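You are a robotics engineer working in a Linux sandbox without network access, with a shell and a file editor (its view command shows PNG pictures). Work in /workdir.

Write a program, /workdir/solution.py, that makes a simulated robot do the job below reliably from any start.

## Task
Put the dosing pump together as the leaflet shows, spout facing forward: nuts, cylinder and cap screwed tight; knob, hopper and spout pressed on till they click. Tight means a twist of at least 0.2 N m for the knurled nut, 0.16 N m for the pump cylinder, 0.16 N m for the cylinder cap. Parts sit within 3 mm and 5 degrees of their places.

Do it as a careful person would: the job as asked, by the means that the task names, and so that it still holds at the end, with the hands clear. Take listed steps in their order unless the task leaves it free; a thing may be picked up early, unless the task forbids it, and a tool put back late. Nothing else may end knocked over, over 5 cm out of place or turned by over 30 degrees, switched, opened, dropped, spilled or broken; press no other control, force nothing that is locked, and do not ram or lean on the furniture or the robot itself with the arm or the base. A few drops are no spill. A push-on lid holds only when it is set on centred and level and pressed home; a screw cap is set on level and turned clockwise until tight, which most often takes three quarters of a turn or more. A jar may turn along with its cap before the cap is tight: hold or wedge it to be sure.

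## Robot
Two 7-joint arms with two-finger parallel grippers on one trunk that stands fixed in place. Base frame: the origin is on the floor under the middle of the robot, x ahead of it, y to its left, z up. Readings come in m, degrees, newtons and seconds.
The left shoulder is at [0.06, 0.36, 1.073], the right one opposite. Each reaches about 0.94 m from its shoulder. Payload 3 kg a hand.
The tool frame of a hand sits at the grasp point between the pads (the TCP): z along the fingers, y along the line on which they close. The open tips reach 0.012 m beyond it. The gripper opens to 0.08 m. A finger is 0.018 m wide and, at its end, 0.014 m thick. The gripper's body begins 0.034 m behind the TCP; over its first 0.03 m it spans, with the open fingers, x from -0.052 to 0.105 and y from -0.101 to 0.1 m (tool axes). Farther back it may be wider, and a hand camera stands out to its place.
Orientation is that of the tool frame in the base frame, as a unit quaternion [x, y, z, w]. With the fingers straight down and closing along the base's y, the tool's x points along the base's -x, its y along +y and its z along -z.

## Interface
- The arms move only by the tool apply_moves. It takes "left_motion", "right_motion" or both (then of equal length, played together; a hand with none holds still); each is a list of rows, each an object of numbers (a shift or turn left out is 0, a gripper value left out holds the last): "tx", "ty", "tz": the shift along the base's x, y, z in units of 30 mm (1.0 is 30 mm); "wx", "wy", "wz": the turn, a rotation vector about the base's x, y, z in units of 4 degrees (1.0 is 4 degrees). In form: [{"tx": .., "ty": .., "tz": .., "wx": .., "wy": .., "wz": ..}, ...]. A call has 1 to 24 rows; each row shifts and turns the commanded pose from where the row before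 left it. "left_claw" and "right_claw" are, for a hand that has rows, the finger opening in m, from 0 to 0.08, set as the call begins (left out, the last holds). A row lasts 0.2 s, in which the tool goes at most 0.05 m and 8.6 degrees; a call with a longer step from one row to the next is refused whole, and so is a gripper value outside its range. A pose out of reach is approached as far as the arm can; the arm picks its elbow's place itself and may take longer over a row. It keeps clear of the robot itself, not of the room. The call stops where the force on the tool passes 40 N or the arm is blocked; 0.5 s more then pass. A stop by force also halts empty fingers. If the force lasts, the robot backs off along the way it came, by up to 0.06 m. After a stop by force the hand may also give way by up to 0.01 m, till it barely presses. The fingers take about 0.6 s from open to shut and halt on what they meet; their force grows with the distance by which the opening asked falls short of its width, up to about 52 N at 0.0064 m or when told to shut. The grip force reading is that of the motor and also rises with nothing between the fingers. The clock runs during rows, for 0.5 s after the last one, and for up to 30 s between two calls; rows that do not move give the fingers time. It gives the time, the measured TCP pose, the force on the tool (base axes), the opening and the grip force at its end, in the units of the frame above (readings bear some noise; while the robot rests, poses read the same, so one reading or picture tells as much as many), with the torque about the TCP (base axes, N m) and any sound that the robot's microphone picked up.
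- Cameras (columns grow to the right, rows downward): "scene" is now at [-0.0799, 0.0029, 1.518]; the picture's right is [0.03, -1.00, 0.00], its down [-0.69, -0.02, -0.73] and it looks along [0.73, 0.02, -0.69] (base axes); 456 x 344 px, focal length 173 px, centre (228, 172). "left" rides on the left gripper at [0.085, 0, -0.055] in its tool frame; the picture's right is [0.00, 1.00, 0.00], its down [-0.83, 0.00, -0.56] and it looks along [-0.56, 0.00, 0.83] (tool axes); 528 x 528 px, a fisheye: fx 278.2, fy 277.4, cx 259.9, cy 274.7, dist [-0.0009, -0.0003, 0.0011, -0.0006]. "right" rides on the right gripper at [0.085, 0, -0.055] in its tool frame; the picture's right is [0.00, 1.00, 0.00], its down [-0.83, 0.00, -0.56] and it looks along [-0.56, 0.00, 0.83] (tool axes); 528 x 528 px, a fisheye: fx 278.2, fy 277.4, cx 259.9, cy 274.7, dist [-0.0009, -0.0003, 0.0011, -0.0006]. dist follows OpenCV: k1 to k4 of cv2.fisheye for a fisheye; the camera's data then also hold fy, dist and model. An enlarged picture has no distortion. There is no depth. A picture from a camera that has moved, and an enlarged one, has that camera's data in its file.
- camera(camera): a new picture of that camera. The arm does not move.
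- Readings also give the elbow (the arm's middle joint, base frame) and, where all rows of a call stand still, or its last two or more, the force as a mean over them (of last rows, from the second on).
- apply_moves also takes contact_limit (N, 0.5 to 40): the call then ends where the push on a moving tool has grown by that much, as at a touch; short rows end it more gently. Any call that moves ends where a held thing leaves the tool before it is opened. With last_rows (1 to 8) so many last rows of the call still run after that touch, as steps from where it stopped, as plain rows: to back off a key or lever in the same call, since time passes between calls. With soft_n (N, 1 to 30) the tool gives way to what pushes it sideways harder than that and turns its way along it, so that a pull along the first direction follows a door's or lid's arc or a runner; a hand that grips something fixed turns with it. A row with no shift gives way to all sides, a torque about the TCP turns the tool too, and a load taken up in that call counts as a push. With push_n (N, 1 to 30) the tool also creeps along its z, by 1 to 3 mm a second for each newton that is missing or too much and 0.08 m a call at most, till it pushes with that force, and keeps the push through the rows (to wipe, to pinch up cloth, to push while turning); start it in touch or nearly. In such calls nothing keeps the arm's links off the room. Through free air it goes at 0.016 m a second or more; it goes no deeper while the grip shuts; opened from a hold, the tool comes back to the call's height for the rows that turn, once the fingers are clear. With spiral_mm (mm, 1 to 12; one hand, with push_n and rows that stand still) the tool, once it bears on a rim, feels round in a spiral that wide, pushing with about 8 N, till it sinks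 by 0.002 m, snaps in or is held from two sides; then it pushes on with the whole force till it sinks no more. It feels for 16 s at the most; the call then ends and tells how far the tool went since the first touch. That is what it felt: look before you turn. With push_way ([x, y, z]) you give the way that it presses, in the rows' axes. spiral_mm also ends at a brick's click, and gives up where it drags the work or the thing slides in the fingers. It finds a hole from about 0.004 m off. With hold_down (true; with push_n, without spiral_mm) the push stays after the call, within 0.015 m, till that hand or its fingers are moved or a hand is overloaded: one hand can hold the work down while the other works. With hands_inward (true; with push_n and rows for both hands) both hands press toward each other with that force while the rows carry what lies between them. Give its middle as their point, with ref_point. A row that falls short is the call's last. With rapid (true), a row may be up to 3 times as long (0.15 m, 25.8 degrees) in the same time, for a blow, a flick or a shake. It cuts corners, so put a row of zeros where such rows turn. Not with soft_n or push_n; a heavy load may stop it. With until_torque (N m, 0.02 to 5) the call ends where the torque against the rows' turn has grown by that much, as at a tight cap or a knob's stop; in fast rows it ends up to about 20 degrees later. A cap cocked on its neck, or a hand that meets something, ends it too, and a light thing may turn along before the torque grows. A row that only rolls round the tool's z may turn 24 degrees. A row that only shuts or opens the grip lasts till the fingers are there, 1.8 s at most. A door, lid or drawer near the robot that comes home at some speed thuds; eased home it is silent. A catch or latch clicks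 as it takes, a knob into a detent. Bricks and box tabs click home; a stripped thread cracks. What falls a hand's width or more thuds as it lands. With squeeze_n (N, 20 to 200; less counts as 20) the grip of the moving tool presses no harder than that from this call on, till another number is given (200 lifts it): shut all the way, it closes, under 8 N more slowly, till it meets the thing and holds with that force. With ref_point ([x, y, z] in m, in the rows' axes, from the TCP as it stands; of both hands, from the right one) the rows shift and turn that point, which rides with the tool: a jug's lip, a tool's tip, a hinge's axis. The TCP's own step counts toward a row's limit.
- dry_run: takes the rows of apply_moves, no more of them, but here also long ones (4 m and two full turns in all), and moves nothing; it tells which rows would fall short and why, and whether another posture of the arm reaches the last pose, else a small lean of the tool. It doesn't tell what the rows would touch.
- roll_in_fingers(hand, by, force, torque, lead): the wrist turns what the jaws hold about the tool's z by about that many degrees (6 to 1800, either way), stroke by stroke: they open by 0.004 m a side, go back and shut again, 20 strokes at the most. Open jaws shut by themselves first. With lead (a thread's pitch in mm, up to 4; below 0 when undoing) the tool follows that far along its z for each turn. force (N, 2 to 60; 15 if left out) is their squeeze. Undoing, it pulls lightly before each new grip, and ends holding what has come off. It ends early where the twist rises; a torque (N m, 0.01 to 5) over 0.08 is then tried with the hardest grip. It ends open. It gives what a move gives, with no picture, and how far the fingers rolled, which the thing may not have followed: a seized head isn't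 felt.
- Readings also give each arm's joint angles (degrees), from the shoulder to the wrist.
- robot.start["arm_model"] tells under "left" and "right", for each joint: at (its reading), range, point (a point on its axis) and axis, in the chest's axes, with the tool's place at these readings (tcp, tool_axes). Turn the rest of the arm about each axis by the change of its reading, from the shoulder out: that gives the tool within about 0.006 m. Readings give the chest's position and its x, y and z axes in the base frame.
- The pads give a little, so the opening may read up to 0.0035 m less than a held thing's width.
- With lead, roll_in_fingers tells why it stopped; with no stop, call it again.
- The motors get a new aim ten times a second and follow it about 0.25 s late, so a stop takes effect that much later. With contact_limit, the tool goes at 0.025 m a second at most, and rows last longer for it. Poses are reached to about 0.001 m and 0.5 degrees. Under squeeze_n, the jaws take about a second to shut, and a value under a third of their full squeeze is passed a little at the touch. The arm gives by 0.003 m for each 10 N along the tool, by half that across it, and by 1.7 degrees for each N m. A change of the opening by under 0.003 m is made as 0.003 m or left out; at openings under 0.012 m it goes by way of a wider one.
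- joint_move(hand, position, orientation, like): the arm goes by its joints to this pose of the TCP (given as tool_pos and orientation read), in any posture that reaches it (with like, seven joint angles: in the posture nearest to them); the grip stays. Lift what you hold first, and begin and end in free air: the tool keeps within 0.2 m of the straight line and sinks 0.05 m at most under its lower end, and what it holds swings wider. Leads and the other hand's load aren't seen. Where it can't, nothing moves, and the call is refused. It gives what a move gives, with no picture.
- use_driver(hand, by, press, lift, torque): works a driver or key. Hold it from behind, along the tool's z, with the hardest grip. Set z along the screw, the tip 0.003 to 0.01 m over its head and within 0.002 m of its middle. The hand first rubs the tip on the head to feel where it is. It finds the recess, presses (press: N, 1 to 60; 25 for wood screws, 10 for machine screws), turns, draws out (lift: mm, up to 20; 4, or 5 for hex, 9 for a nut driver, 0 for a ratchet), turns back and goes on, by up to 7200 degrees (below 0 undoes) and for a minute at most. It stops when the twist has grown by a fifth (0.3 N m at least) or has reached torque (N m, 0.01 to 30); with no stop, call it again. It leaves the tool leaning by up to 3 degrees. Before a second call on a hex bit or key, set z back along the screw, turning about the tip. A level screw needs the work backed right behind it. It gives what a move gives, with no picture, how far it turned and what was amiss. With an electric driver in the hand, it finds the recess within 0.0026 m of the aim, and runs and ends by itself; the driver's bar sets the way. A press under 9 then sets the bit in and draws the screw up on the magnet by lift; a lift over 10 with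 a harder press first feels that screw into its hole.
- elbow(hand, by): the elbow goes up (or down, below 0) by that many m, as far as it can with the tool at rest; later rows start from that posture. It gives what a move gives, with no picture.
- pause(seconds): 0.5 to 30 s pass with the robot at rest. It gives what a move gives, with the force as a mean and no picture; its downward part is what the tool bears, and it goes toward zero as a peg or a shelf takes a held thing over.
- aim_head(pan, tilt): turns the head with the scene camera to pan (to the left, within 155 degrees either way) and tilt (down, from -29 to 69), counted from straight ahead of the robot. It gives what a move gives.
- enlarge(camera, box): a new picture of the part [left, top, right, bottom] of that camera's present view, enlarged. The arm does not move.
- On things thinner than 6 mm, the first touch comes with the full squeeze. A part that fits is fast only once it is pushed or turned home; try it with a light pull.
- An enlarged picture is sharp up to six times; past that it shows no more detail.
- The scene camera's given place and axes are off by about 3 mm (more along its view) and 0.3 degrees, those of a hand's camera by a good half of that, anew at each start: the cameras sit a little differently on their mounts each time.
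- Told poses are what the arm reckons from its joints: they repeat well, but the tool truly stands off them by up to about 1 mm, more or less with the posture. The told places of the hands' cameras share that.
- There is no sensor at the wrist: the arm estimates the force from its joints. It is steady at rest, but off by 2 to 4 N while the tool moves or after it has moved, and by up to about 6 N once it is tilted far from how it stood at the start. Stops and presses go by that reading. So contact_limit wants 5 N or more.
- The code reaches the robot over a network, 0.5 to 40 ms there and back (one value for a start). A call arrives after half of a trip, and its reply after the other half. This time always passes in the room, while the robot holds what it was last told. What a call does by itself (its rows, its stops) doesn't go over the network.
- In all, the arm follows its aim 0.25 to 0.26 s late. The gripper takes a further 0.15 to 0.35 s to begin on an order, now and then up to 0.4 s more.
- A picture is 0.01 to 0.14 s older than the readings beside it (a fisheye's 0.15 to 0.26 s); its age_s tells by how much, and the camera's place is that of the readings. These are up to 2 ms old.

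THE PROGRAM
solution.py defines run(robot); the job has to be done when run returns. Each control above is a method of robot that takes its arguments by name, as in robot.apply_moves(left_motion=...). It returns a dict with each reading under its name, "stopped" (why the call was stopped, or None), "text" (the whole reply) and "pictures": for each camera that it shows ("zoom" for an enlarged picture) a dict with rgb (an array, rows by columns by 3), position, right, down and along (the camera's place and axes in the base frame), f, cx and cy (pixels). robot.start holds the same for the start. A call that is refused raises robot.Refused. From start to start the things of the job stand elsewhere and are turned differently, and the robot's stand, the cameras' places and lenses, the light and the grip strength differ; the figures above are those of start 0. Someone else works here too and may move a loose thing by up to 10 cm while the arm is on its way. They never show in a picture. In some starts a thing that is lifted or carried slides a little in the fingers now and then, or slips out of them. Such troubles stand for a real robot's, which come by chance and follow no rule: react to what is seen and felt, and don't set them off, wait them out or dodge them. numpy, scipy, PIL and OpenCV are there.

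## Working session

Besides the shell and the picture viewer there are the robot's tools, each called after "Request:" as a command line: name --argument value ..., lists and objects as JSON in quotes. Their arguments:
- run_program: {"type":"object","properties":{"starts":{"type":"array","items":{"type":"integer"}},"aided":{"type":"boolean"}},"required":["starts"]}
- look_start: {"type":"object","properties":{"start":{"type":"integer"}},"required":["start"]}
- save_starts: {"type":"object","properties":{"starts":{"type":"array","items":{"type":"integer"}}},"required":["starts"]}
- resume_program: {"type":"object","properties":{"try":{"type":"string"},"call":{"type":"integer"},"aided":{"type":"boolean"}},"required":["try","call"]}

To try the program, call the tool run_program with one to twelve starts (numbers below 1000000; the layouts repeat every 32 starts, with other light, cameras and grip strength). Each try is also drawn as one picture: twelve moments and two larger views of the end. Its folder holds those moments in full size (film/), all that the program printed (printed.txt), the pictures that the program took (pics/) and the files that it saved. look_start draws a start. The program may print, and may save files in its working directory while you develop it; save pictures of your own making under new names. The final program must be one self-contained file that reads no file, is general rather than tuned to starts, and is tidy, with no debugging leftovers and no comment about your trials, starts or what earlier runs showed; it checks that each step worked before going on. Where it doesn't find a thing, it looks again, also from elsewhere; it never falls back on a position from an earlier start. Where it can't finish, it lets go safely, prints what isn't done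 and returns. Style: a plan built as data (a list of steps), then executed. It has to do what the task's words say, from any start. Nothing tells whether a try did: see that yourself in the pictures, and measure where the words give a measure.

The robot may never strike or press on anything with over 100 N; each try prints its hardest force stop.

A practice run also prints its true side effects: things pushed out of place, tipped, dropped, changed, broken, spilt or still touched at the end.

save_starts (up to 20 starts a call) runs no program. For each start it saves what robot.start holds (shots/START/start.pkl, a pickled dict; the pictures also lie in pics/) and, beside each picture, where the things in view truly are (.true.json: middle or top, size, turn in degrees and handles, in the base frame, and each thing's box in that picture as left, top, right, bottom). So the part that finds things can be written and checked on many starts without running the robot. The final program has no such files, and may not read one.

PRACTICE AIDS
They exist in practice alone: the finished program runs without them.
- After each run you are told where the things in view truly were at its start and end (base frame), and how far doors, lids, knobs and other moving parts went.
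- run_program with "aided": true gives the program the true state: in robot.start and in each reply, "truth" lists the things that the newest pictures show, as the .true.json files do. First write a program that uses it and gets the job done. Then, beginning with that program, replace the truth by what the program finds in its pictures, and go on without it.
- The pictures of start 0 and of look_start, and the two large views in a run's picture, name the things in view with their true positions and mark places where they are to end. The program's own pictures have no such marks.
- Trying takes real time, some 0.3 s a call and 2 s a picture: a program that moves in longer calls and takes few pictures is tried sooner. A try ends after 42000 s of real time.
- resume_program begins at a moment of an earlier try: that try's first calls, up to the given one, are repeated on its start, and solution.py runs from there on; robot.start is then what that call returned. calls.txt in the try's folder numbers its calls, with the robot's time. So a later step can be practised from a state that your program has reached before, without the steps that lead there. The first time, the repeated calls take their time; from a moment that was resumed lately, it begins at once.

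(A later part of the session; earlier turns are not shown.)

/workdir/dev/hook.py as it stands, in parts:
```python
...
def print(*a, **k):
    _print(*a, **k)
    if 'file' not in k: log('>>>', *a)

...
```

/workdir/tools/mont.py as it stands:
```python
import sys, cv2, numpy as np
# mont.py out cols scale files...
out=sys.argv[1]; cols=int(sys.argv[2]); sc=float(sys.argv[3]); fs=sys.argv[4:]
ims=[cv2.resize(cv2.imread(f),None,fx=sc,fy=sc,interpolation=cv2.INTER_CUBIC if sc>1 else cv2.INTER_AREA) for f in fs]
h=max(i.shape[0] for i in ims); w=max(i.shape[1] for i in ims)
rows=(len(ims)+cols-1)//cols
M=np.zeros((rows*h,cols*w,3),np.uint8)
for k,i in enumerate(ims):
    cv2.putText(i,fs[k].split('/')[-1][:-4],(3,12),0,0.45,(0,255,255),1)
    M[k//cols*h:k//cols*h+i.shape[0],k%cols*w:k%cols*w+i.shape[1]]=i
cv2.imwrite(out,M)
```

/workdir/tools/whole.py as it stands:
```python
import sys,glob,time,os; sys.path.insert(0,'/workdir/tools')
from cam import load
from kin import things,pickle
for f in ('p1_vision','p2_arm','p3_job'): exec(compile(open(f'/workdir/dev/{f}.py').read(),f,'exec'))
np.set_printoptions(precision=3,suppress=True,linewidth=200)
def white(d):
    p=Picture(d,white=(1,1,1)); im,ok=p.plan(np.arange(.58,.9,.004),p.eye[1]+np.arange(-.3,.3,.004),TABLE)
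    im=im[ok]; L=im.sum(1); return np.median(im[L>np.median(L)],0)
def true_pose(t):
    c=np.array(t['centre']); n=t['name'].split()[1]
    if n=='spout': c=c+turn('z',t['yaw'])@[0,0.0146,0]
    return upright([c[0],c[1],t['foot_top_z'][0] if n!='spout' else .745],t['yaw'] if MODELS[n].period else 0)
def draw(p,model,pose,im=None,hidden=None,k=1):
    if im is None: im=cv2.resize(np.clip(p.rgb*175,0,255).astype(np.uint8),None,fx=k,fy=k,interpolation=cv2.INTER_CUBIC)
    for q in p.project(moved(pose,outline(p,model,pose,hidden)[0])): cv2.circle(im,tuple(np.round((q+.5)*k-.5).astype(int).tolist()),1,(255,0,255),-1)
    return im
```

```bash
cd /workdir && sed -n 360,700p dev/p3_job.py
```

```text
                + np.min([strain(rolls[0] + flip) + strain(rolls[1] + flip) for flip in (0, 180)], 0))

    def pulls(self, bench, centre, axis):
        """Where each pull (by side, way and length) takes the stand, and what it costs."""
        end = axis * self.SIDES
        angle = np.angle(end / self.WAYS)
        after = self.WAYS * np.exp(2j * np.arctan(np.tan(angle / 2) * np.exp(-self.LENGTHS / self.TRAIL)))
        start = centre + STUD * MM * end
        finish = start + self.WAYS * self.LENGTHS
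        centres, axes = finish - STUD * MM * after, after * self.SIDES
        wanted = min(15 * MM, self.room(bench, np.array(centre), np.array(axis)))
        tightest = np.minimum.accumulate(self.room(bench, centres, axes), -1)
        stretch = np.min([np.maximum(np.abs(start - flat(hand.shoulder)), np.abs(finish - flat(hand.shoulder)))
                          for hand in bench.hands], 0)
        cost = (3 + 8 * self.LENGTHS + lack(tightest, wanted, 4 * MM) + lack(-stretch, -0.785, 4 * MM)
                + lack(-np.abs(angle), -1.8, 0.2))
        return np.stack([centres, axes, cost], -1).reshape(-1, 3)

    def best_pull(self, bench):
        """The stud and the shift that begin the best way of up to three pulls; None if the stand may stay."""
        cover = bench.find("cover").pose
        centre, axis = flat(place_of(bench.stand)), flat(bench.stand[:, 0])
        least, choice = self.awkwardness(bench, cover, centre, axis), None
        ends = self.pulls(bench, centre, axis)
        firsts = np.arange(len(ends))
        for pulls_left in (2, 1, 0):
            costs, awkward = ends[:, 2].real, self.awkwardness(bench, cover, ends[:, 0], ends[:, 1])
            index = np.argmin(costs + awkward)
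            if costs[index] + awkward[index] < least:
                least, choice = costs[index] + awkward[index], firsts[index]
            order = [i for i in np.argsort(costs + 0.3 * np.sqrt(awkward))[:20000] if costs[i] + 3 < least]
            if not order or not pulls_left:
                break
            cells = np.round(ends[order, 0] / 0.025) + 1000 * np.round(np.angle(ends[order, 1]) / 0.2)
            order = np.array(order)[np.sort(np.unique(cells, return_index=True)[1])[:150]]
            ends = np.vstack([self.pulls(bench, *ends[i, :2]) + (0, 0, costs[i]) for i in order])
            firsts = np.repeat(firsts[order], len(ends) // len(order))
        if choice is None:
            return None
        side, way, length = np.unravel_index(choice, (2, len(self.WAYS), len(self.LENGTHS)))
        shift = self.WAYS[way, 0] * self.LENGTHS[length]
        return STUD * self.SIDES[side, 0, 0], np.array([shift.real, shift.imag, 0])

    @staticmethod
    def pull(bench, u, shift):
        stud, posts = place_of(bench.site(u, 60)), bench.posts()
        posts = posts[np.linalg.norm(posts[:, :2] - stud[:2], axis=1) > MM]
        poses = np.array([frame(stud, pointing(yaw)) for yaw in range(0, 360, 10)])
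        across = np.abs(poses[:, :3, 0] @ shift) / np.linalg.norm(shift)
        costs = np.array([np.max([hand.drawbacks(frame(share * shift) @ poses, 0.04, posts) for share in (0, 0.5, 1)], 0)
                          + 2 * across + np.abs(hand.roll(poses) - hand.wrist) / 200 + 2 * (hand is not bench.busy)
                          for hand in bench.hands])
        which, index = np.unravel_index(np.argmin(costs), costs.shape)
        hand = bench.use(bench.hands[which])
        hand.travel(raised(poses[index], 60 * MM), claw=0.04)
        bench.measure_stand(hand, stud + lattice((-60, 60), (-60, 60), (-46, 19)))
        grasp = frame(place_of(bench.site(u, 60)), poses[index, :3, :3])
        if hand.move(raised(grasp, 40 * MM), grasp, contact_limit=8):
            raise Setback("the fingers met something on the way to the stud")
        hand.close_on(7.5 * MM, 200)
        hand.move(raised(grasp, 8 * MM), frame(shift + 8 * MM * UP) @ grasp, contact_limit=36)
        hand.move(frame((*hand.aim[:2, 3], grasp[2, 3]), grasp[:3, :3]), stride=4 * MM)
        hand.move(claw=0.04, still=1)
        bench.stand = frame(place_of(hand.pose) - place_of(grasp)) @ bench.stand
        hand.rise(45 * MM)

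    def do(self, bench):
        for _ in range(6):
            pull = self.best_pull(bench)
            if pull is None:
                return
            self.pull(bench, *pull)
            bench.find_stand()


def hand_over(bench, part, height, width):
    """Brings a hand upright over a fitted part and measures the stand there.

    Gives the hand, and its pose with the TCP on the part's axis at this height (mm) over the table."""
    u = part.pose[0, 3] / MM
    poses = np.array([frame(place_of(bench.site(u, height)), pointing(yaw)) for yaw in range(0, 360, 5)])
    watched = moved(bench.stand @ part.pose, UP * part.model.height)
    costs = np.array([hand.drawbacks(poses, width, bench.posts(part), watched)
                      + np.abs(hand.roll(poses) - hand.wrist) / 100 + 5 * (hand is not bench.busy)
                      for hand in bench.hands])
    which, index = np.unravel_index(np.argmin(costs), costs.shape)
    if costs.min() > 2 * HOPELESS:
        raise Setback(f"no hand gets at the {part.kind}")
    hand = bench.use(bench.hands[which])
    hand.travel(raised(poses[index], 35 * MM), claw=width)
    bench.measure_stand(hand, part.model.box(bench.stand @ part.pose, 18 * MM))
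    return hand, frame(place_of(bench.site(u, height)), poses[index, :3, :3])


def push_down(bench, part, depths):
    """Pushes on a fitted part with the fingertips, by these further depths (mm) or till it clicks."""
    top = (part.pose[2, 3] + part.model.height) / MM
    hand, pose = hand_over(bench, part, top + 12, max(0, GRIPS[part.kind].width - 16) * MM)
    hand.settle(raised(pose, 12 * MM))
    hand.clicked, bias = False, hand.force
    hand.rise(-16 * MM, contact_limit=8)
    for depth in depths:
        giving = np.clip(hand.force - bias, -10, 10) * (0.15 * MM, 0.15 * MM, 0)
        if hand.clicked or hand.move(frame(giving - depth * MM * UP) @ hand.aim, stride=9 * MM, firmly=True):
            break
    hand.move(frame((*hand.aim[:2, 3], pose[2, 3] + 35 * MM), hand.aim[:3, :3]), still=2)
    hand.resume_aim()
    return hand.clicked


class Press:
    """Presses a part on till it clicks."""

    def __str__(self):
        return "pressing it on"

    def do(self, bench, part):
        part.fast = part.fast or push_down(bench, part, (4, 4, 4, 3, 9))
        if not part.fast:
            raise Setback(f"the {part.kind} didn't click")


@dataclass
class Screw:
    """Runs a part down its thread in long strokes of the wrist, then tightens it to the torque."""
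    height: float   # of the TCP over the table, mm
    degrees: float  # about how far it turns
    pitch: float
    torque: float
    STROKE = 264

    def __str__(self):
        return "screwing it tight"

    def do(self, bench, part):
        opening = (GRIPS[part.kind].width + 10) * MM
        hand, pose = hand_over(bench, part, self.height, opening)
        hand.move(raised(pose, 25 * MM))
        hand.settle(pose)
        back = hand.wrist - self.STROKE / 2
        for _ in range(int(self.degrees / self.STROKE) + 2):
            hand.spin(back, claw=opening)
            back = -self.STROKE
            if hand.spin(self.STROKE, claw=0, squeeze_n=22, until_torque=0.45):
                break
        hand.spin(hand.wrist, claw=opening)
        tight = any(hand.screw_home(self.torque, self.pitch) for _ in range(3))
        hand.rise(40 * MM, claw=opening, still=2)
        hand.resume_aim()
        if not tight:
            raise Setback(f"the {part.kind} didn't come tight")


@dataclass
class Mount:
    """Brings a part to its place; heights are those of its foot over the table, in mm."""
    kind: str
    u: float        # its place along the stand
    entry: float    # where it meets what guides it
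    release: float  # where it is let go
    home: float     # where it ends
    finish: object = None
    pin: str = ""   # the pin that it is aimed at, if it goes over one

    def __str__(self):
        side = "" if self.u == 0 else " on the IN side" if self.u < 0 else " on the OUT side"
        return f"setting the {self.kind} in{side}" + (f" and {self.finish}" if self.finish else "")

    def choose(self, bench, part):
        """The hand, its hold on the part and the part's turn at its place that have the fewest drawbacks."""
        grip, posts = GRIPS[self.kind], bench.posts(part)
        turns = np.array([upright((0, 0, 0), yaw) for yaw in np.arange(0, 360, part.model.period or 15)])
        options = []
        for hand in bench.hands:
            for hold in grip.holds():
                picks, places = part.pose @ turns @ hold, bench.site(self.u, self.release) @ turns @ hold
                if min(hand.reach_to_spare(picks).max(), hand.reach_to_spare(places).max()) < 0:
                    continue
                picking = (hand.drawbacks(picks, grip.opening * MM, posts, moved(part.pose, UP * part.model.face))
                           + np.abs(hand.roll(picks) - hand.wrist) / 200 + abs(lean_of(hold)) / 12)
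                placing = hand.drawbacks(places, (grip.width + 10) * MM, posts, place_of(bench.site(self.u, self.entry)))
                cost = picking[:, None] + placing + np.abs(hand.roll(picks)[:, None] - hand.roll(places)) / 100
                i, j = np.unravel_index(np.argmin(cost), cost.shape)
                options.append((cost[i, j], hand, turns[i] @ hold, turns[j] @ inverse(turns[i])))
        cost, *choice = min(options, key=lambda option: option[0], default=[np.inf])
        if cost > 2 * HOPELESS:
            raise Setback(f"no hand can take the {self.kind} to its place")
        return choice

    def take(self, bench):
        part, grip = bench.find(self.kind), GRIPS[self.kind]
        hand, hold, turning = self.choose(bench, part)
        bench.use(hand).travel(raised(part.pose @ hold, (110 if part.model.length else 45) * MM), claw=grip.opening * MM)
        bench.measure_loose(hand, part)
        grasp = part.pose @ hold
        if part.model.length:
            hand.move(raised(grasp, 35 * MM))
        if hand.move(raised(grasp, 30 * MM), grasp, contact_limit=8):
            raise Setback(f"the fingers met something on the way to the {self.kind}")
        hand.close_on(grip.width * MM, grip.squeeze)
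        held = inverse(hand.pose) @ part.pose
        held[1, 3] = 0
        bench.loose.remove(part)
        hand.load = Load(part, held, turning)
        hand.rise(20 * MM, stride=10 * MM)
        return hand

    def aim(self, bench, hand):
        """Carries the part over its place, and measures both; gives the part's pose at the entry."""
        load, model = hand.load, MODELS[self.kind]
        hover = raised(bench.site(self.u, self.entry) @ load.turning, 25 * MM)
        if model.length:
            hover = min((hover @ frame((0, side * 0.115, 0)) for side in (-1, 1)),
                        key=lambda pose: apart(place_of(pose), hand.shoulder))
        hand.travel(hover @ inverse(load.grip))
        bench.measure_load(hand)
        entry = bench.site(self.u, self.entry)
        seen = model.box(bench.site(0, 14), 30 * MM) if model.length else moved(entry, lattice((-32, 32), (-32, 32), -8))
        picture = bench.measure_stand(hand, seen)
        entry = bench.site(self.u, self.entry)
        if self.pin:
            tip = fit(picture, group([PINS[self.pin]]), entry, (1.5 * MM, 1.5 * MM, 0.03 * MM, 0.3, 0.3, 1e-3),
                      2 * MM, bench.screens(hand))
            if tip.support > 0.35:
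                entry[:2, 3] = tip.pose[:2, 3]
        return entry @ load.turning

    def insert(self, hand, entry):
        """Lowers the part from its entry; where it bears on a rim, the hand feels for the way in."""
        plate = MODELS[self.kind].length > 0
        tool = entry @ inverse(hand.load.grip)
        if plate:
            hand.move(raised(tool, 20 * MM))
        hand.settle(raised(tool, 5 * MM), yaw_slack=0.3 if plate else 1.0)
        hand.clicked = False

        def still_to_go():
            return (hand.pose @ hand.load.grip)[2, 3] - TABLE - self.release * MM

        for feel in (False, True, True, False):
            hand.rise(-max(still_to_go(), 0) - 1.5 * MM, contact_limit=16 if plate else 9, still=1)
            left = still_to_go()
            if left < 1.8 * MM or feel and plate and left < (self.entry - self.release - 5) * MM:
                return
            if feel:
                hand.move(still=3, push_n=8, push_way=[0, 0, -1], spiral_mm=3)
                hand.aim = hand.pose.copy()
                if left - still_to_go() < 1.5 * MM:
                    break
                hand.move(frame(place_of(hand.pose @ hand.load.grip), entry[:3, :3]) @ inverse(hand.load.grip))
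        hand.move(raised(tool, 10 * MM), contact_limit=25)
        raise Setback(f"the {self.kind} didn't go in")

    def set_in(self, bench):
        hand = next((bench.use(hand) for hand in bench.hands if hand.load), None) or self.take(bench)
        self.insert(hand, self.aim(bench, hand))
        height = self.release if self.finish else self.home
        part = Part(self.kind, frame((self.u * MM, 0, height * MM)) @ hand.load.turning, hand.clicked)
        bench.fitted.append(part)
        hand.load = None
        hand.move(claw=hand.width + 10 * MM, still=1)
        hand.rise((110 if part.model.length else 35) * MM, still=2)
        hand.resume_aim()
        return part

    def do(self, bench):
        placed = [part for part in bench.fitted if part.kind == self.kind and abs(part.pose[0, 3] - self.u * MM) < MM]
        part = placed[0] if placed else self.set_in(bench)
        if self.finish:
            self.finish.do(bench, part)
            part.pose[2, 3] = self.home * MM
        seen = bench.measure_fitted(bench.busy, part)


NUT = Screw(height=84, degrees=2200, pitch=1.25, torque=0.3)
PLAN = [
    Survey(),
    BringNear(),
    Mount("block", 0, entry=79, release=14, home=14),
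    Mount("seat", -PORT, entry=44, release=38, home=26),
    Mount("seat", PORT, entry=44, release=38, home=26),
    Mount("ball", -PORT, entry=47, release=47, home=32),
    Mount("ball", PORT, entry=47, release=47, home=32),
    Mount("gasket", 0, entry=79, release=55.5, home=44),
    Mount("cover", 0, entry=79, release=47, home=47),
    Mount("nut", -STUD, entry=79, release=75, home=67, finish=NUT, pin="stud"),
    Mount("nut", STUD, entry=79, release=75, home=67, finish=NUT, pin="stud"),
    Mount("cylinder", 0, entry=67, release=61, home=57, finish=Screw(height=128, degrees=720, pitch=1.5, torque=0.25)),
    Mount("piston", 0, entry=133, release=72, home=72),
    Mount("cap", 0, entry=172, release=128, home=124, pin="rod",
          finish=Screw(height=144, degrees=720, pitch=1.5, torque=0.25)),
    Mount("knob", 0, entry=172, release=165, home=164, finish=Press(), pin="rod"),
    Mount("hopper", -PORT, entry=67, release=58, home=57, finish=Press()),
    Mount("spout", PORT, entry=67, release=58, home=57, finish=Press()),
]
ATTEMPTS = 5


def carry_out(step, bench, refused):
    """Does a step, with further attempts after setbacks; tells whether it is done."""
    for attempt in range(ATTEMPTS):
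        try:
            if attempt:
                bench.recover()
            step.do(bench)
            return True
        except (Setback, refused) as trouble:
            print(f"Setback in {step}: {trouble}")
    return False


def run(robot):
    bench = Bench(robot)
    remaining = list(PLAN)
    while remaining and carry_out(remaining[0], bench, robot.Refused):
        print(f"Done: {remaining.pop(0)}")
    for step in remaining:
        print(f"Not done: {step}")
    try:
        if remaining:
            bench.recover()
        bench.clear_hands()
    except (Setback, robot.Refused) as trouble:
        print(f"Not done: taking the hands away ({trouble})")
```

```bash
cd /workdir && cat dev/hook.py dev/hook_skip.py tools/dev.sh tools/lg.sh tools/rep.py; ls runs | tail -30
```

```text
# ================================================================ development hook (not part of the final program)
import os, pickle, time as _time
np.set_printoptions(precision=4, suppress=True, linewidth=200)
_LOG = open("log.txt", "w", buffering=1)
_G = dict(n=0, t=0.0, truth=None, pic=0, bench=None, fits=[], picture=None, depth=0)
def log(*a): print(f"[{_G['n']:4d} {_G['t']:6.1f}]", *a, file=_LOG)
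def _mm(v, d=1): return np.round(np.asarray(v, float) / MM, d).tolist()

class Spy:
    def __init__(self, robot): self._r = robot; self.start = robot.start; self.Refused = robot.Refused
    def __getattr__(self, name):
        f = getattr(self._r, name)
        def call(**kw):
            _G['n'] += 1
            try: reply = f(**kw)
            except self.Refused as e:
                log('REFUSED', name, e); raise
            if 'truth' in reply and name in ('camera', 'enlarge'): _G['truth'] = reply['truth']
            if name in ('camera', 'enlarge'):
                _G['data'] = reply['pictures']['zoom' if name == 'enlarge' else kw['camera']]
                return reply
            t0, _G['t'] = _G['t'], reply.get('t', _G['t'])
            side = kw.get('hand') or ('left' if 'left_motion' in kw else 'right')
            rows = kw.get(side + '_motion', [])
            opts = {k.replace(side + '_', ''): (round(v, 4) if isinstance(v, float) else v) for k, v in kw.items() if not k.endswith('_motion') and k != 'hand'}
            pose = frame(reply[side + '_tool_pos'], Rotation.from_quat(reply[side + '_orientation']).as_matrix())
            extra = [l[:260] for l in reply['text'].split('\n') if l.strip() and not l.startswith(('t:', 'left_', 'right_', 'left joints', 'right joints', 'chest', 'head'))]
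            log(f"  {side[0].upper()} {name[:5]} r{len(rows)} dt{_G['t'] - t0:.1f}", opts or '', _mm(pose[:3, 3]), f"y{heading(pose):.0f} l{lean_of(pose):.0f} q7 {reply[side + '_joint angles'][6]:.0f} ez{reply[side + '_elbow'][2]:.2f}",
                'F', reply[side + '_force'], f"w{reply[side + '_width'] / MM:.1f}", *extra)
            return reply
        return call

def _state(b):
    P = lambda p: (p.kind, p.pose.copy(), p.fast)
    return dict(stand=b.stand, loose=[P(p) for p in b.loose], fitted=[P(p) for p in b.fitted], last_seen=dict(b.last_seen), trays=dict(b.trays), front=b.front,
                busy=b.busy and b.busy.side,
                hands=[dict({k: v for k, v in h.__dict__.items() if k not in ('robot', 'obstacles', 'lens', 'load')}, lens=dict(h.lens.__dict__, rgb=np.zeros((528, 528, 0))),
                            load=h.load and (P(h.load.part), h.load.grip, h.load.turning)) for h in b.hands])
def _restore(robot, s):
    b = Bench.__new__(Bench); hs = []
    for d in s['hands']:
        h = Hand.__new__(Hand); h.__dict__.update(d); h.robot, h.obstacles = robot, b.posts
        h.lens = Picture.__new__(Picture); h.lens.__dict__.update(d['lens'])
        h.load = d['load'] and Load(Part(*d['load'][0]), *d['load'][1:]); hs.append(h)
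    b.hands = b.left, b.right = tuple(hs)
    b.busy = s['busy'] and getattr(b, s['busy'])
    b.stand, b.last_seen, b.trays, b.front = s['stand'], s['last_seen'], s['trays'], s['front']
    b.loose, b.fitted = [Part(*p) for p in s['loose']], [Part(*p) for p in s['fitted']]
    return b

def _flush():
    p = _G['picture']
    if p is None: return
    im = np.clip(p.rgb * 175, 0, 255).astype(np.uint8)[:, :, ::-1].copy()
    raw = im.copy()
    for model, seen, hidden, points in _G['fits']:
        for q in p.project(points): cv2.circle(im, tuple(np.round(q).astype(int).tolist()), 1, (255, 0, 255) if seen.support > .3 else (0, 200, 255), -1)
    cv2.imwrite(f"v/{_G['pic']:03d}.jpg", im, [1, 85])
    _G['picture'], _G['fits'] = None, []

def _watch(name):
    old = getattr(Hand, name)
    def new(self, *a):
        _flush()
        p = old(self, *a)
        _G['pic'] += 1; _G['picture'] = p
        d = dict(_G['data']); d['rgb'] = cv2.imencode('.png', np.asarray(d['rgb']), [16, 1])[1]
        pickle.dump(dict(data=d, pose=p.pose, side=self.side, state=_state(_G['bench']), truth=_G['truth'], n=_G['n']), open(f"v/{_G['pic']:03d}.pkl", 'wb'))
        log(f"picture {_G['pic']} {self.side} {name} f{p.focal[0]:.0f}")
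        return p
    setattr(Hand, name, new)
_watch('view'); _watch('closeup')

def _true(kind, near):
    ts = [t for t in _G['truth'] or [] if t['name'].split()[-1].rstrip('0123456789_') == kind or t['name'].split()[1:2] == [kind]]
    return min(ts, key=lambda t: apart(t['centre'], near)) if ts else None
def _against(kind, pose):
    t = _true(kind, place_of(pose))
    if t is None: return ''
    m = MODELS[kind]
    c = moved(pose, (0, -0.0146 if kind == 'spout' else 0, m.height / 2))
    return f"| err {_mm(c[:2] - t['centre'][:2])} z {_mm(pose[2, 3] - t['foot_top_z'][0])} yaw {wrapped(yaw_of(pose) - t['yaw'], m.period) if m.period else 0:.1f} tilt {t.get('tilt')}"

_fit = fit
def fit(picture, model, guess, spread=None, slide=3 * MM, hidden=None):
    seen = _fit(picture, model, guess, spread, slide, hidden)
    kind = next((k for k, m in MODELS.items() if m is model), None)
    if kind is None and model.shapes[0] is MODELS['stand']: kind = 'stand'
    if seen.score > 0.2 or not _G['depth']:
        log(f"    fit {kind} sup {seen.support:.2f} col {seen.colour:.2f} at {_mm(place_of(seen.pose))} yaw {yaw_of(seen.pose):.1f} tilt {tilt_of(seen.pose):.1f} shift {_mm(place_of(seen.pose) - place_of(guess))}",
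            _against(kind, seen.pose) if kind and kind != 'tray' else '')
        if picture is _G['picture']: _G['fits'].append((model, seen, hidden, moved(seen.pose, outline(picture, model, seen.pose, hidden)[0])))
    return seen
_detect = detect
def detect(*a, **k):
    _G['depth'] += 1
    try: return _detect(*a, **k)
    finally: _G['depth'] -= 1

_print = print
def print(*a, **k):
    _print(*a, **k)
    if 'file' not in k: log('>>>', *a)

_carry_out = carry_out
def carry_out(step, bench, refused):
    _G['bench'] = bench
    index = next(i for i, s in enumerate(_FULL) if s is step)
    pickle.dump(dict(_state(bench), step=index, n=_G['n']), open(f"s{index:02d}.pkl", 'wb'))
    log(f"=== step {index}: {step}   cpu {_time.process_time():.0f} wall {_time.time() - _G['t0']:.0f}")
    return _carry_out(step, bench, refused)

_FULL, _run, _Bench = list(PLAN), run, Bench
def run(robot):
    global Bench
    os.makedirs('v', exist_ok=True); _G['t0'] = _time.time()
    spy = Spy(robot)
    if RESUME:
        s = pickle.load(open(RESUME, 'rb')); _G['n'] = s['n']
        b = _restore(spy, s); Bench = lambda robot: b
        PLAN[:] = PLAN[s['step']:LAST]
    else:
        PLAN[:] = PLAN[:LAST]
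    try: _run(spy)
    finally:
        _flush(); log(f"end cpu {_time.process_time():.0f} wall {_time.time() - _G['t0']:.0f}")
RESUME, LAST = None, None
def _carry_out(step, bench, refused):
    for attempt in range(3):
        try:
            if attempt: bench.recover()
            step.do(bench)
            return True
        except (Setback, refused) as trouble:
            print(f"Setback in {step}: {str(trouble)[:90]}")
            if 'left the tool' in str(trouble):
                spot = place_of(bench.busy.pose)
                bench.recover()
                hand = bench.overlook(spot); hand.view()
                ts = [t for t in _G['truth'] if step.kind in t['name'].split()[-1]]
                print('DROP', step.kind, _mm(spot), [(t['centre'], t['yaw'], t['tilt'], t['foot_top_z']) for t in ts])
                for t in ts:
                    hand = bench.overlook(t['centre']); hand.closeup(t['centre'] + lattice((-70, 70), (-70, 70), 0))
                return step.kind not in ('block', 'cover', 'cylinder', 'piston')
    return getattr(step, 'kind', '') in ('seat', 'ball', 'nut', 'knob', 'hopper', 'spout', 'cap')
#!/bin/bash
# dev.sh [last_step] [resume_pickle]
cd /workdir; cat dev/p1_vision.py dev/p2_arm.py dev/p3_job.py dev/hook.py > solution.py
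[ -n "$1" ] && echo "LAST = $1" >> solution.py
[ -n "$2" ] && echo "RESUME = '$2'" >> solution.py
python3 -c "import ast;ast.parse(open('/workdir/solution.py').read())"
#!/bin/bash
# lg.sh run first_step [last_step] [maxlines]
a=$2; b=$((${3:-$2}+1))
awk -v a="=== step $a:" -v b="=== step $b:" 'index($0,a){p=1} index($0,b){p=0} p' /workdir/runs/$1/log.txt | sed -E 's/ stops so far[^s]*st at [0-9]+ N//; s/stopped in row ([0-9]+) \([a-z]+ hand\): the force on the tool changed.*/STOP-contact r\1/; s/; the commanded pose is now.*//; s/\(the readings are from.*//; s/ apply / /; s/ ez[0-9.]+//; s/^\[ *([0-9]+) +([0-9]+)\.[0-9]\] +/\1 /; s/contact_limit/cl/; s/squeeze_n/sq/; s/[{}'"'"']//g; s/ col 0.00//; s/ tilt 0$//; s/, /,/g; s/ (left|right) (closeup|view) f[0-9]+//' | awk '/picture/{pic=$3; next} {if(pic!="" && /fit/){printf "p%s ",pic; pic=""} print}' | cut -c1-${W:-210} | head -${4:-200}
# replay helpers: load a picture saved by the hook
exec(open('/workdir/tools/whole.py').read())
_h=open('/workdir/dev/hook.py').read()
exec(_h[_h.index('def _restore'):_h.index('def _flush')])
def shot(run,n):
    d=pickle.load(open(glob.glob(f'/workdir/runs/{run}/v/{n:03d}.pkl')[0] if isinstance(n,int) else n,'rb'))
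    d['data']['rgb']=cv2.imdecode(d['data']['rgb'],1)
    b=_restore(None,d['state']); h=getattr(b,d['side'])
    return Picture(d['data'],d['pose'],h.white),b,h,d['truth']
010_start0
011_start0
012_start0
013_start0
014_start0
015_start0
016_start0
017_start0
018_start0
019_start0
020_start0
021_start0
022_start0
023_start0
024_start0
025_start0
026_start0
027_start0
028_start0
028_start1
028_start2
028_start3
029_start10
029_start11
029_start12
029_start4
029_start5
029_start6
029_start7
029_start9
```

```bash
cd /workdir && tools/lg.sh 029_start9 2 2 70; echo ------; tools/lg.sh 029_start10 2 2 70
```

```text
26 === step 2: setting the block in   cpu 12 wall 117
27 L r21 dt6.5 claw: 0.064 [683.3,417.1,879.0] y26 l-10 q7 12 F [0.9,1.0,1.4] w63.7
p15 28 fit block sup 0.86 col 1.00 at [683.4,417.0,744.1] yaw 26.4 tilt 0.0 shift [0.4,0.1,-0.9] | err [-0.6,-0.0] z -0.9 yaw 0.4
28 fit block sup 0.42 col 0.87 at [662.2,406.5,744.9] yaw 26.4 tilt 0.0 shift [-0.8,2.1,-0.1] | err [-21.8,-10.5] z -0.1 yaw 0.4
29 L r3 dt1.3  [683.4,417.0,804.7] y26 l-10 q7 10 F [-0.1,1.5,0.8] w63.7
30 L r2 dt1.9 cl: 8 [683.7,417.5,769.3] y26 l-10 q7 10 F [-1.0,-0.4,1.3] w63.7
31 L r2 dt2.0 sq: 200,claw: 0.0 [683.6,417.6,768.9] y26 l-10 q7 10 F [1.0,0.6,1.4] w47.9
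32 L r3 dt1.2  [682.7,417.0,789.0] y26 l-10 q7 10 F [0.4,1.0,-4.6] w47.9
33 L r17 dt3.9  [631.8,77.2,868.4] y19 l-10 q7 36 F [-0.3,1.6,-4.1] w47.9
p16 34 fit block sup 0.89 col 0.72 at [631.6,77.1,843.4] yaw 19.0 tilt 0.2 shift [0.3,0.1,-1.1] | err [-0.4,0.2] z -0.6 yaw -0.0
p17 35 fit stand sup 0.54 at [669.5,-29.6,740.0] yaw 19.1 tilt 0.0 shift [1.1,2.1,-0.0] | err [0.5,1.4] z -0.0 yaw 0.1
36 L r4 dt1.5  [670.0,-29.0,863.5] y19 l-10 q7 44 F [0.5,1.7,-2.0] w47.9
37 L r3 dt1.1  [670.0,-29.7,848.9] y19 l-10 q7 44 F [-1.6,-1.5,-1.8] w47.9
38 L r4 dt1.9 cl: 16 [669.9,-29.8,830.4] y19 l-10 q7 44 F [-1.8,1.0,1.9] w47.9 STOP-contact r2
39 L r3 dt1.4 cl: 16 [670.2,-29.6,823.9] y19 l-10 q7 44 F [1.7,-1.2,1.2] w47.9 STOP-contact r1
40 L r1 dt1.1 claw: 0.0579 [670.1,-29.7,823.9] y19 l-10 q7 44 F [-1.0,-0.7,2.8] w58.1
41 L r6 dt1.8  [669.8,-29.1,933.9] y19 l-10 q7 46 F [-1.7,-0.4,-1.3] w58.1
p18 42 fit stand sup 0.24 at [670.2,-30.0,740.0] yaw 18.9 tilt 0.0 shift [0.7,-0.5,0.0] | err [1.2,1.0] z 0.0 yaw -0.1
42 >>> Setback in setting the block in: the stand is not where it was
43 L r1 dt1.2 claw: 0.0701 [669.9,-29.1,933.8] y19 l-10 q7 46 F [-1.7,-0.3,-1.3] w70.0
44 L r3 dt2.1 cl: 20 [670.0,-28.5,963.6] y19 l-9 q7 46 F [-1.9,-0.4,-2.2] w70.0
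45 L r7 dt2.0 claw: 0.08 [628.9,-28.9,1010.3] y0 l0 q7 34 F [0.0,0.2,0.4] w79.9
p19 46 fit stand sup 0.27 at [672.7,-30.5,739.9] yaw 19.6 tilt 0.0 shift [5.7,-0.9,-0.1] | err [3.7,0.5] z -0.1 yaw 0.6
46 fit stand sup 0.21 at [646.5,-38.8,739.8] yaw 19.0 tilt 0.0 shift [2.0,3.2,-0.2] | err [-22.5,-7.8] z -0.2 yaw -0.0
46 fit stand sup 0.12 at [690.0,-24.2,740.0] yaw 12.6 tilt 0.0 shift [-2.0,2.9,-0.0] | err [21.0,6.8] z -0.0 yaw -6.4
46 fit stand sup 0.27 at [672.7,-30.3,739.9] yaw 19.5 tilt 0.0 shift [3.2,-0.8,-0.1] | err [3.7,0.7] z -0.1 yaw 0.5
47 L r5 dt3.4 claw: 0.08 [619.5,50.1,1010.1] y0 l0 q7 29 F [-0.7,0.6,1.2] w79.9
p20 48 fit stand sup 0.21 at [672.7,-34.2,740.4] yaw 21.2 tilt 0.0 shift [7.7,-4.2,0.4] | err [3.7,-3.2] z 0.4 yaw 2.2
48 fit stand sup 0.10 at [636.4,29.7,740.0] yaw -159.3 tilt 0.0 shift [-8.6,-2.8,-0.0] | err [-32.6,60.7] z -0.0 yaw -178.3
48 fit stand sup 0.25 at [672.3,-30.6,740.0] yaw 18.8 tilt 0.0 shift [2.8,-1.0,0.0] | err [3.3,0.4] z 0.0 yaw -0.2
49 L r15 dt5.4  [498.8,419.9,1000.4] y37 l1 q7 35 F [0.2,0.1,1.8] w79.9
50 R r12 dt3.0 claw: 0.08 [620.5,-200.2,1009.5] y-0 l0 q7 17 F [-1.5,0.3,-0.9] w79.9
p21 51 fit stand sup 0.21 at [674.7,-28.4,740.3] yaw 19.4 tilt 0.0 shift [7.2,4.1,0.3] | err [5.7,2.6] z 0.3 yaw 0.4
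51 fit stand sup 0.15 at [691.8,-36.7,740.0] yaw 15.2 tilt 0.0 shift [-0.7,-6.7,-0.0] | err [22.8,-5.7] z -0.0 yaw -3.8
51 fit stand sup 0.18 at [691.1,-94.3,740.0] yaw 17.1 tilt 0.0 shift [3.6,3.2,-0.0] | err [22.1,-63.3] z -0.0 yaw -1.9
51 fit stand sup 0.21 at [675.2,-28.2,740.2] yaw 19.4 tilt 0.0 shift [5.6,1.4,0.2] | err [6.2,2.8] z 0.2 yaw 0.4
52 R r11 dt4.6 claw: 0.08 [724.2,8.1,1009.7] y-0 l0 q7 33 F [-2.0,-1.0,1.6] w79.9
p22 53 fit stand sup 0.17 at [666.3,-32.8,740.2] yaw 19.7 tilt 0.0 shift [-3.7,-2.8,0.2] | err [-2.7,-1.8] z 0.2 yaw 0.7
53 fit stand sup 0.16 at [696.4,-21.9,739.9] yaw 18.1 tilt 0.0 shift [1.4,5.6,-0.1] | err [27.4,9.1] z -0.1 yaw -0.9
53 fit stand sup 0.13 at [706.7,-3.2,739.9] yaw 20.0 tilt 0.0 shift [-3.3,1.8,-0.1] | err [37.7,27.8] z -0.1 yaw 1.0
53 fit stand sup 0.19 at [666.5,-32.1,740.0] yaw 19.3 tilt 0.0 shift [-3.0,-2.5,0.0] | err [-2.5,-1.1] z 0.0 yaw 0.3
54 R r11 dt4.6 claw: 0.08 [799.6,-200.4,1010.4] y-0 l0 q7 15 F [-2.3,-0.1,1.0] w79.9
p23 55 fit stand sup 0.28 at [672.6,-27.7,740.0] yaw 20.6 tilt 0.0 shift [2.6,2.3,0.0] | err [3.6,3.3] z 0.0 yaw 1.6
55 fit stand sup 0.16 at [666.2,-59.6,740.0] yaw 39.1 tilt 0.0 shift [-6.3,-4.6,-0.0] | err [-2.8,-28.6] z -0.0 yaw 20.1
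55 fit stand sup 0.08 at [785.3,-97.0,740.0] yaw -175.8 tilt 0.0 shift [-7.2,-4.5,0.0] | err [116.3,-66.0] z 0.0 yaw 165.2
55 fit stand sup 0.28 at [672.6,-27.7,740.0] yaw 20.6 tilt 0.0 shift [3.1,1.9,0.0] | err [3.6,3.3] z 0.0 yaw 1.6
56 R r15 dt5.3  [499.7,-419.9,1000.3] y-20 l0 q7 12 F [-3.3,0.2,0.5] w79.9
57 L r9 dt2.3 claw: 0.08 [619.3,298.9,1009.9] y0 l0 q7 5 F [-0.2,1.2,0.4] w79.9
p24 58 fit stand sup 0.24 at [753.2,305.4,740.2] yaw 26.1 tilt 0.0 shift [8.2,-9.6,0.2] | err [84.2,336.4] z 0.2 yaw 7.1
58 fit stand sup 0.15 at [743.1,288.5,740.0] yaw 39.6 tilt 0.0 shift [-6.9,-1.5,0.0] | err [74.1,319.5] z 0.0 yaw 20.6
58 fit stand sup 0.21 at [726.6,290.2,740.0] yaw 30.8 tilt 0.0 shift [1.6,-4.8,-0.0] | err [57.6,321.2] z -0.0 yaw 11.8
58 fit stand sup 0.29 at [669.8,-32.9,740.1] yaw 18.9 tilt 0.0 shift [0.2,-3.3,0.1] | err [0.8,-1.9] z 0.1 yaw -0.1
59 L r8 dt3.9 claw: 0.08 [799.1,299.9,1009.9] y0 l0 q7 1 F [1.1,0.5,0.8] w79.9
p25 60 fit stand sup 0.21 at [743.0,320.0,740.0] yaw 24.6 tilt 0.0 shift [0.5,5.0,-0.0] | err [74.0,351.0] z -0.0 yaw 5.6
60 fit stand sup 0.17 at [727.9,284.0,740.0] yaw 30.8 tilt 0.0 shift [-4.6,-6.0,-0.0] | err [58.9,315.0] z -0.0 yaw 11.8
60 fit stand sup 0.33 at [668.4,-32.3,740.1] yaw 18.0 tilt 0.0 shift [-1.1,-2.7,0.1] | err [-0.6,-1.3] z 0.1 yaw -1.0
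61 L r15 dt5.3  [499.5,419.8,999.9] y13 l1 q7 10 F [-0.4,0.6,0.1] w79.9
62 R r9 dt2.3 claw: 0.08 [619.8,-449.7,1009.9] y-0 l0 q7 -9 F [-2.6,0.3,-0.1] w79.9
p26 63 fit stand sup 0.22 at [817.3,-283.7,740.0] yaw -81.8 tilt 0.0 shift [2.3,-3.7,0.0] | err [148.3,-252.7] z 0.0 yaw -100.8
63 fit stand sup 0.16 at [703.7,-329.4,740.0] yaw 24.1 tilt 0.0 shift [-6.3,-1.9,0.0] | err [34.7,-298.4] z 0.0 yaw 5.1
63 fit stand sup 0.32 at [671.0,-27.1,740.0] yaw 19.1 tilt 0.0 shift [1.5,2.5,-0.0] | err [2.0,3.9] z -0.0 yaw 0.1
64 R r8 dt3.9 claw: 0.08 [799.5,-450.0,1009.9] y0 l0 q7 -8 F [-1.0,-0.5,-0.8] w79.9
p27 65 fit stand sup 0.13 at [796.2,-287.1,740.0] yaw 108.1 tilt 0.0 shift [1.2,-4.6,0.0] | err [127.2,-256.1] z 0.0 yaw 89.1
65 fit stand sup 0.19 at [827.8,-285.2,740.0] yaw 102.2 tilt 0.0 shift [7.8,-5.2,-0.0] | err [158.8,-254.2] z -0.0 yaw 83.2
65 fit stand sup 0.10 at [853.9,-344.5,740.0] yaw -154.2 tilt 0.0 shift [-8.6,5.5,-0.0] | err [184.9,-313.5] z -0.0 yaw -173.2
65 fit stand sup 0.85 at [669.2,-27.8,740.0] yaw 19.5 tilt 0.0 shift [-0.3,1.7,-0.0] | err [0.2,3.2] z -0.0 yaw 0.5
p28 66 fit stand sup 0.39 at [670.5,-29.0,740.0] yaw 18.8 tilt 0.0 shift [1.3,-1.2,-0.0] | err [1.5,2.0] z -0.0 yaw -0.2
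66 fit block sup 0.10 col 0.38 at [670.4,-29.0,751.5] yaw 18.7 tilt 0.1 shift [-0.1,-0.0,-2.5] | err [1.4,1.0] z -41.5 yaw -0.3 tilt 4
66 >>> Done: setting the block in
------
38 === step 2: setting the block in   cpu 14 wall 200
39 L r18 dt6.0 claw: 0.064 [769.8,389.8,878.5] y-3 l-10 q7 -8 F [0.6,0.3,-0.7] w64.0
p17 40 fit block sup 0.94 col 1.00 at [769.0,389.5,744.4] yaw 177.5 tilt 0.0 shift [0.4,0.4,-0.5] | err [1.0,-0.5] z -0.6 yaw -0.5
40 fit block sup 0.40 col 0.99 at [790.2,388.6,744.6] yaw 177.6 tilt 0.0 shift [-0.9,-3.0,-0.3] | err [22.2,-1.4] z -0.4 yaw -0.4
41 L r3 dt1.3  [769.8,389.4,803.7] y-3 l-10 q7 -8 F [1.4,0.0,0.3] w64.0
42 L r2 dt1.9 cl: 8 [769.6,389.3,768.3] y-3 l-10 q7 -8 F [1.1,-0.2,0.0] w64.0
43 L r2 dt1.9 sq: 200,claw: 0.0 [769.6,389.4,768.4] y-3 l-10 q7 -8 F [0.6,-0.1,1.3] w48.1
44 L r3 dt1.1  [769.8,389.8,788.1] y-3 l-10 q7 -8 F [2.2,0.3,-4.1] w48.1
45 L r20 dt4.8  [552.3,42.9,867.3] y-108 l-10 q7 -59 F [0.9,-0.4,-2.9] w48.1
p18 46 fit block sup 0.82 col 0.71 at [552.6,43.9,842.9] yaw 71.9 tilt 0.3 shift [0.3,0.4,-1.0] | err [-0.3,-0.0] z -0.1 yaw -0.1
p19 47 fit stand sup 0.56 at [657.5,8.9,740.0] yaw 71.5 tilt 0.0 shift [-3.0,0.7,-0.0] | err [-2.5,-0.1] z -0.0 yaw -0.5
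48 L r4 dt1.5  [657.7,7.8,862.8] y-109 l-10 q7 -64 F [-0.3,0.2,-4.1] w48.1
49 L r3 dt1.1  [657.4,8.4,848.1] y-109 l-10 q7 -63 F [1.1,-1.5,-2.7] w48.1
50 L r2 dt1.0  [656.6,7.5,849.0] y-109 l-10 q7 -63 F [-0.1,-0.7,-3.7] w48.1
51 L r2 dt0.9  [657.7,7.9,847.4] y-109 l-10 q7 -63 F [-0.5,-0.6,-3.9] w48.1
52 L r4 dt1.6 cl: 16 [658.0,9.2,836.7] y-108 l-10 q7 -63 F [0.0,1.4,-1.4] w48.1 STOP-contact r2
53 L r3 dt1.2 cl: 16 [658.1,9.2,836.6] y-108 l-10 q7 -63 F [-0.1,1.5,-0.7] w48.1 STOP-contact r1
54 L r1 dt1.4 claw: 0.0581 [658.1,9.1,836.9] y-108 l-10 q7 -63 F [-0.7,-1.1,1.2] w58.1
55 L r6 dt1.7  [656.9,8.3,946.4] y-108 l-10 q7 -66 F [-0.8,0.4,-0.5] w58.1
p20 56 fit stand sup 0.22 at [658.5,11.4,740.0] yaw 71.5 tilt 0.0 shift [1.1,2.4,0.0] | err [-1.5,2.4] z 0.0 yaw -0.5
56 >>> Setback in setting the block in: the stand is not where it was
57 L r1 dt1.3 claw: 0.0701 [657.0,8.3,946.3] y-108 l-10 q7 -66 F [-0.8,0.3,-0.4] w69.9
58 L r3 dt2.1 cl: 20 [657.3,8.0,976.8] y-108 l-10 q7 -67 F [-0.4,-0.9,0.7] w69.9
59 L r18 dt4.1 claw: 0.08 [618.1,7.8,1010.5] y-0 l-0 q7 32 F [1.1,-0.3,0.3] w79.9
p21 60 fit stand sup 0.17 at [664.7,15.6,740.0] yaw 71.2 tilt 0.0 shift [7.3,9.2,0.0] | err [4.7,6.6] z 0.0 yaw -0.8
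60 fit stand sup 0.17 at [597.2,23.1,740.2] yaw -106.8 tilt 0.0 shift [-2.8,-5.9,0.2] | err [-62.8,14.1] z 0.2 yaw -178.8
60 fit stand sup 0.18 at [669.7,53.3,740.0] yaw 73.0 tilt 0.0 shift [-0.3,9.3,0.0] | err [9.7,44.3] z 0.0 yaw 1.0
60 fit stand sup 0.17 at [664.7,15.6,740.1] yaw 71.2 tilt 0.0 shift [7.2,6.7,0.1] | err [4.7,6.6] z 0.1 yaw -0.8
61 L r5 dt3.4 claw: 0.08 [620.8,49.2,1010.8] y-0 l-0 q7 29 F [0.4,-0.9,0.6] w79.9
p22 62 fit stand sup 0.15 at [600.3,28.6,740.0] yaw -107.1 tilt 0.0 shift [0.3,1.1,0.0] | err [-59.7,19.6] z 0.0 yaw -179.1
62 fit stand sup 0.16 at [663.8,14.4,740.1] yaw 71.7 tilt 0.0 shift [8.8,4.4,0.1] | err [3.8,5.4] z 0.1 yaw -0.3
62 fit stand sup 0.15 at [664.3,14.3,740.0] yaw 71.1 tilt 0.0 shift [6.8,5.4,0.0] | err [4.3,5.3] z 0.0 yaw -0.9
63 L r8 dt3.9 claw: 0.08 [761.8,65.1,1010.1] y0 l-0 q7 23 F [0.1,-0.2,0.1] w79.9
p23 64 fit stand sup 0.15 at [677.5,15.7,739.9] yaw 64.3 tilt 0.0 shift [7.5,3.2,-0.1] | err [17.5,6.7] z -0.1 yaw -7.7
64 fit stand sup 0.13 at [668.6,33.7,740.0] yaw 67.8 tilt 0.0 shift [-3.9,-3.8,-0.0] | err [8.6,24.7] z -0.0 yaw -4.2
64 fit stand sup 0.12 at [715.7,-109.1,740.0] yaw -108.3 tilt 0.0 shift [5.7,10.9,0.0] | err [55.7,-118.1] z 0.0 yaw 179.7
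64 fit stand sup 0.21 at [661.9,14.0,740.0] yaw 72.9 tilt 0.0 shift [4.4,5.1,-0.0] | err [1.9,5.0] z -0.0 yaw 0.9
65 L r18 dt5.8  [500.4,419.1,1000.6] y30 l-0 q7 26 F [1.0,-0.8,0.2] w79.9
66 R r12 dt3.0 claw: 0.08 [620.3,-200.2,1009.0] y-0 l0 q7 16 F [-3.1,-1.8,0.4] w79.7
p24 67 fit stand sup 0.14 at [655.9,-21.4,740.0] yaw 72.7 tilt 0.0 shift [8.4,11.1,0.0] | err [-4.1,-30.4] z 0.0 yaw 0.7
67 fit stand sup 0.26 at [664.0,18.4,740.0] yaw 72.1 tilt 0.0 shift [6.5,9.5,0.0] | err [4.0,9.4] z 0.0 yaw 0.1
68 R r8 dt3.9 claw: 0.08 [799.8,-200.7,1009.4] y-0 l0 q7 12 F [-0.9,-0.2,-1.6] w79.7
p25 69 fit stand sup 0.20 at [794.6,-307.4,740.0] yaw -77.0 tilt 0.0 shift [-0.4,0.1,-0.0] | err [134.6,-316.4] z -0.0 yaw -149.0
69 fit stand sup 0.34 at [660.4,10.4,740.0] yaw 72.0 tilt 0.0 shift [3.0,1.5,-0.0] | err [0.4,1.4] z -0.0 yaw 0.0
70 R r15 dt5.2  [499.8,-420.1,1000.2] y-20 l0 q7 14 F [-2.2,-0.9,0.8] w79.7
71 L r9 dt2.3 claw: 0.08 [621.0,299.0,1010.0] y-0 l-0 q7 5 F [1.9,-0.7,0.8] w79.9
p26 72 fit stand sup 0.21 at [774.7,277.1,740.0] yaw -4.4 tilt 0.0 shift [-2.8,4.6,0.0] | err [114.7,268.1] z 0.0 yaw -76.4
72 fit stand sup 0.23 at [766.8,248.5,740.0] yaw 4.1 tilt 0.0 shift [6.8,-4.0,-0.0] | err [106.8,239.5] z -0.0 yaw -67.9
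72 fit stand sup 0.26 at [662.3,6.7,739.9] yaw 72.3 tilt 0.0 shift [4.9,-2.2,-0.1] | err [2.3,-2.3] z -0.1 yaw 0.3
73 L r8 dt3.9 claw: 0.08 [801.1,298.8,1010.4] y-0 l-0 q7 2 F [1.2,-0.2,-0.9] w79.9
p27 74 fit stand sup 0.20 at [768.6,272.7,739.9] yaw -2.6 tilt 0.0 shift [-3.9,2.7,-0.1] | err [108.6,263.7] z -0.1 yaw -74.6
74 fit stand sup 0.17 at [741.1,257.6,739.9] yaw 0.0 tilt 0.0 shift [-6.4,-2.4,-0.1] | err [81.1,248.6] z -0.1 yaw -72.0
74 fit stand sup 0.17 at [768.7,239.0,739.9] yaw -17.1 tilt 0.0 shift [-1.3,-6.0,-0.1] | err [108.7,230.0] z -0.1 yaw -89.1
74 fit stand sup 0.36 at [658.0,2.5,740.0] yaw 72.0 tilt 0.0 shift [0.5,-6.5,-0.0] | err [-2.0,-6.5] z -0.0 yaw -0.0
p28 75 fit stand sup 0.31 at [657.7,0.1,740.0] yaw 72.1 tilt 0.0 shift [-0.2,-2.4,-0.0] | err [-2.3,-8.9] z -0.0 yaw 0.1
75 fit block sup 0.23 col 0.98 at [657.3,0.2,754.9] yaw 71.3 tilt 0.6 shift [-0.4,0.1,0.9] | err [-0.5,-10.7] z -42.1 yaw 0.3 tilt 8
75 >>> Done: setting the block in
```

```bash
cd /workdir && python3 tools/mont.py /tmp/a.png 2 1.0 runs/029_start9/v/017.jpg runs/029_start10/v/019.jpg runs/029_start9/v/016.jpg runs/029_start4/v/051.jpg && python3 -c "
from PIL import Image; print(Image.open('/tmp/a.png').size)"
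```

```text
(1056, 1056)
```

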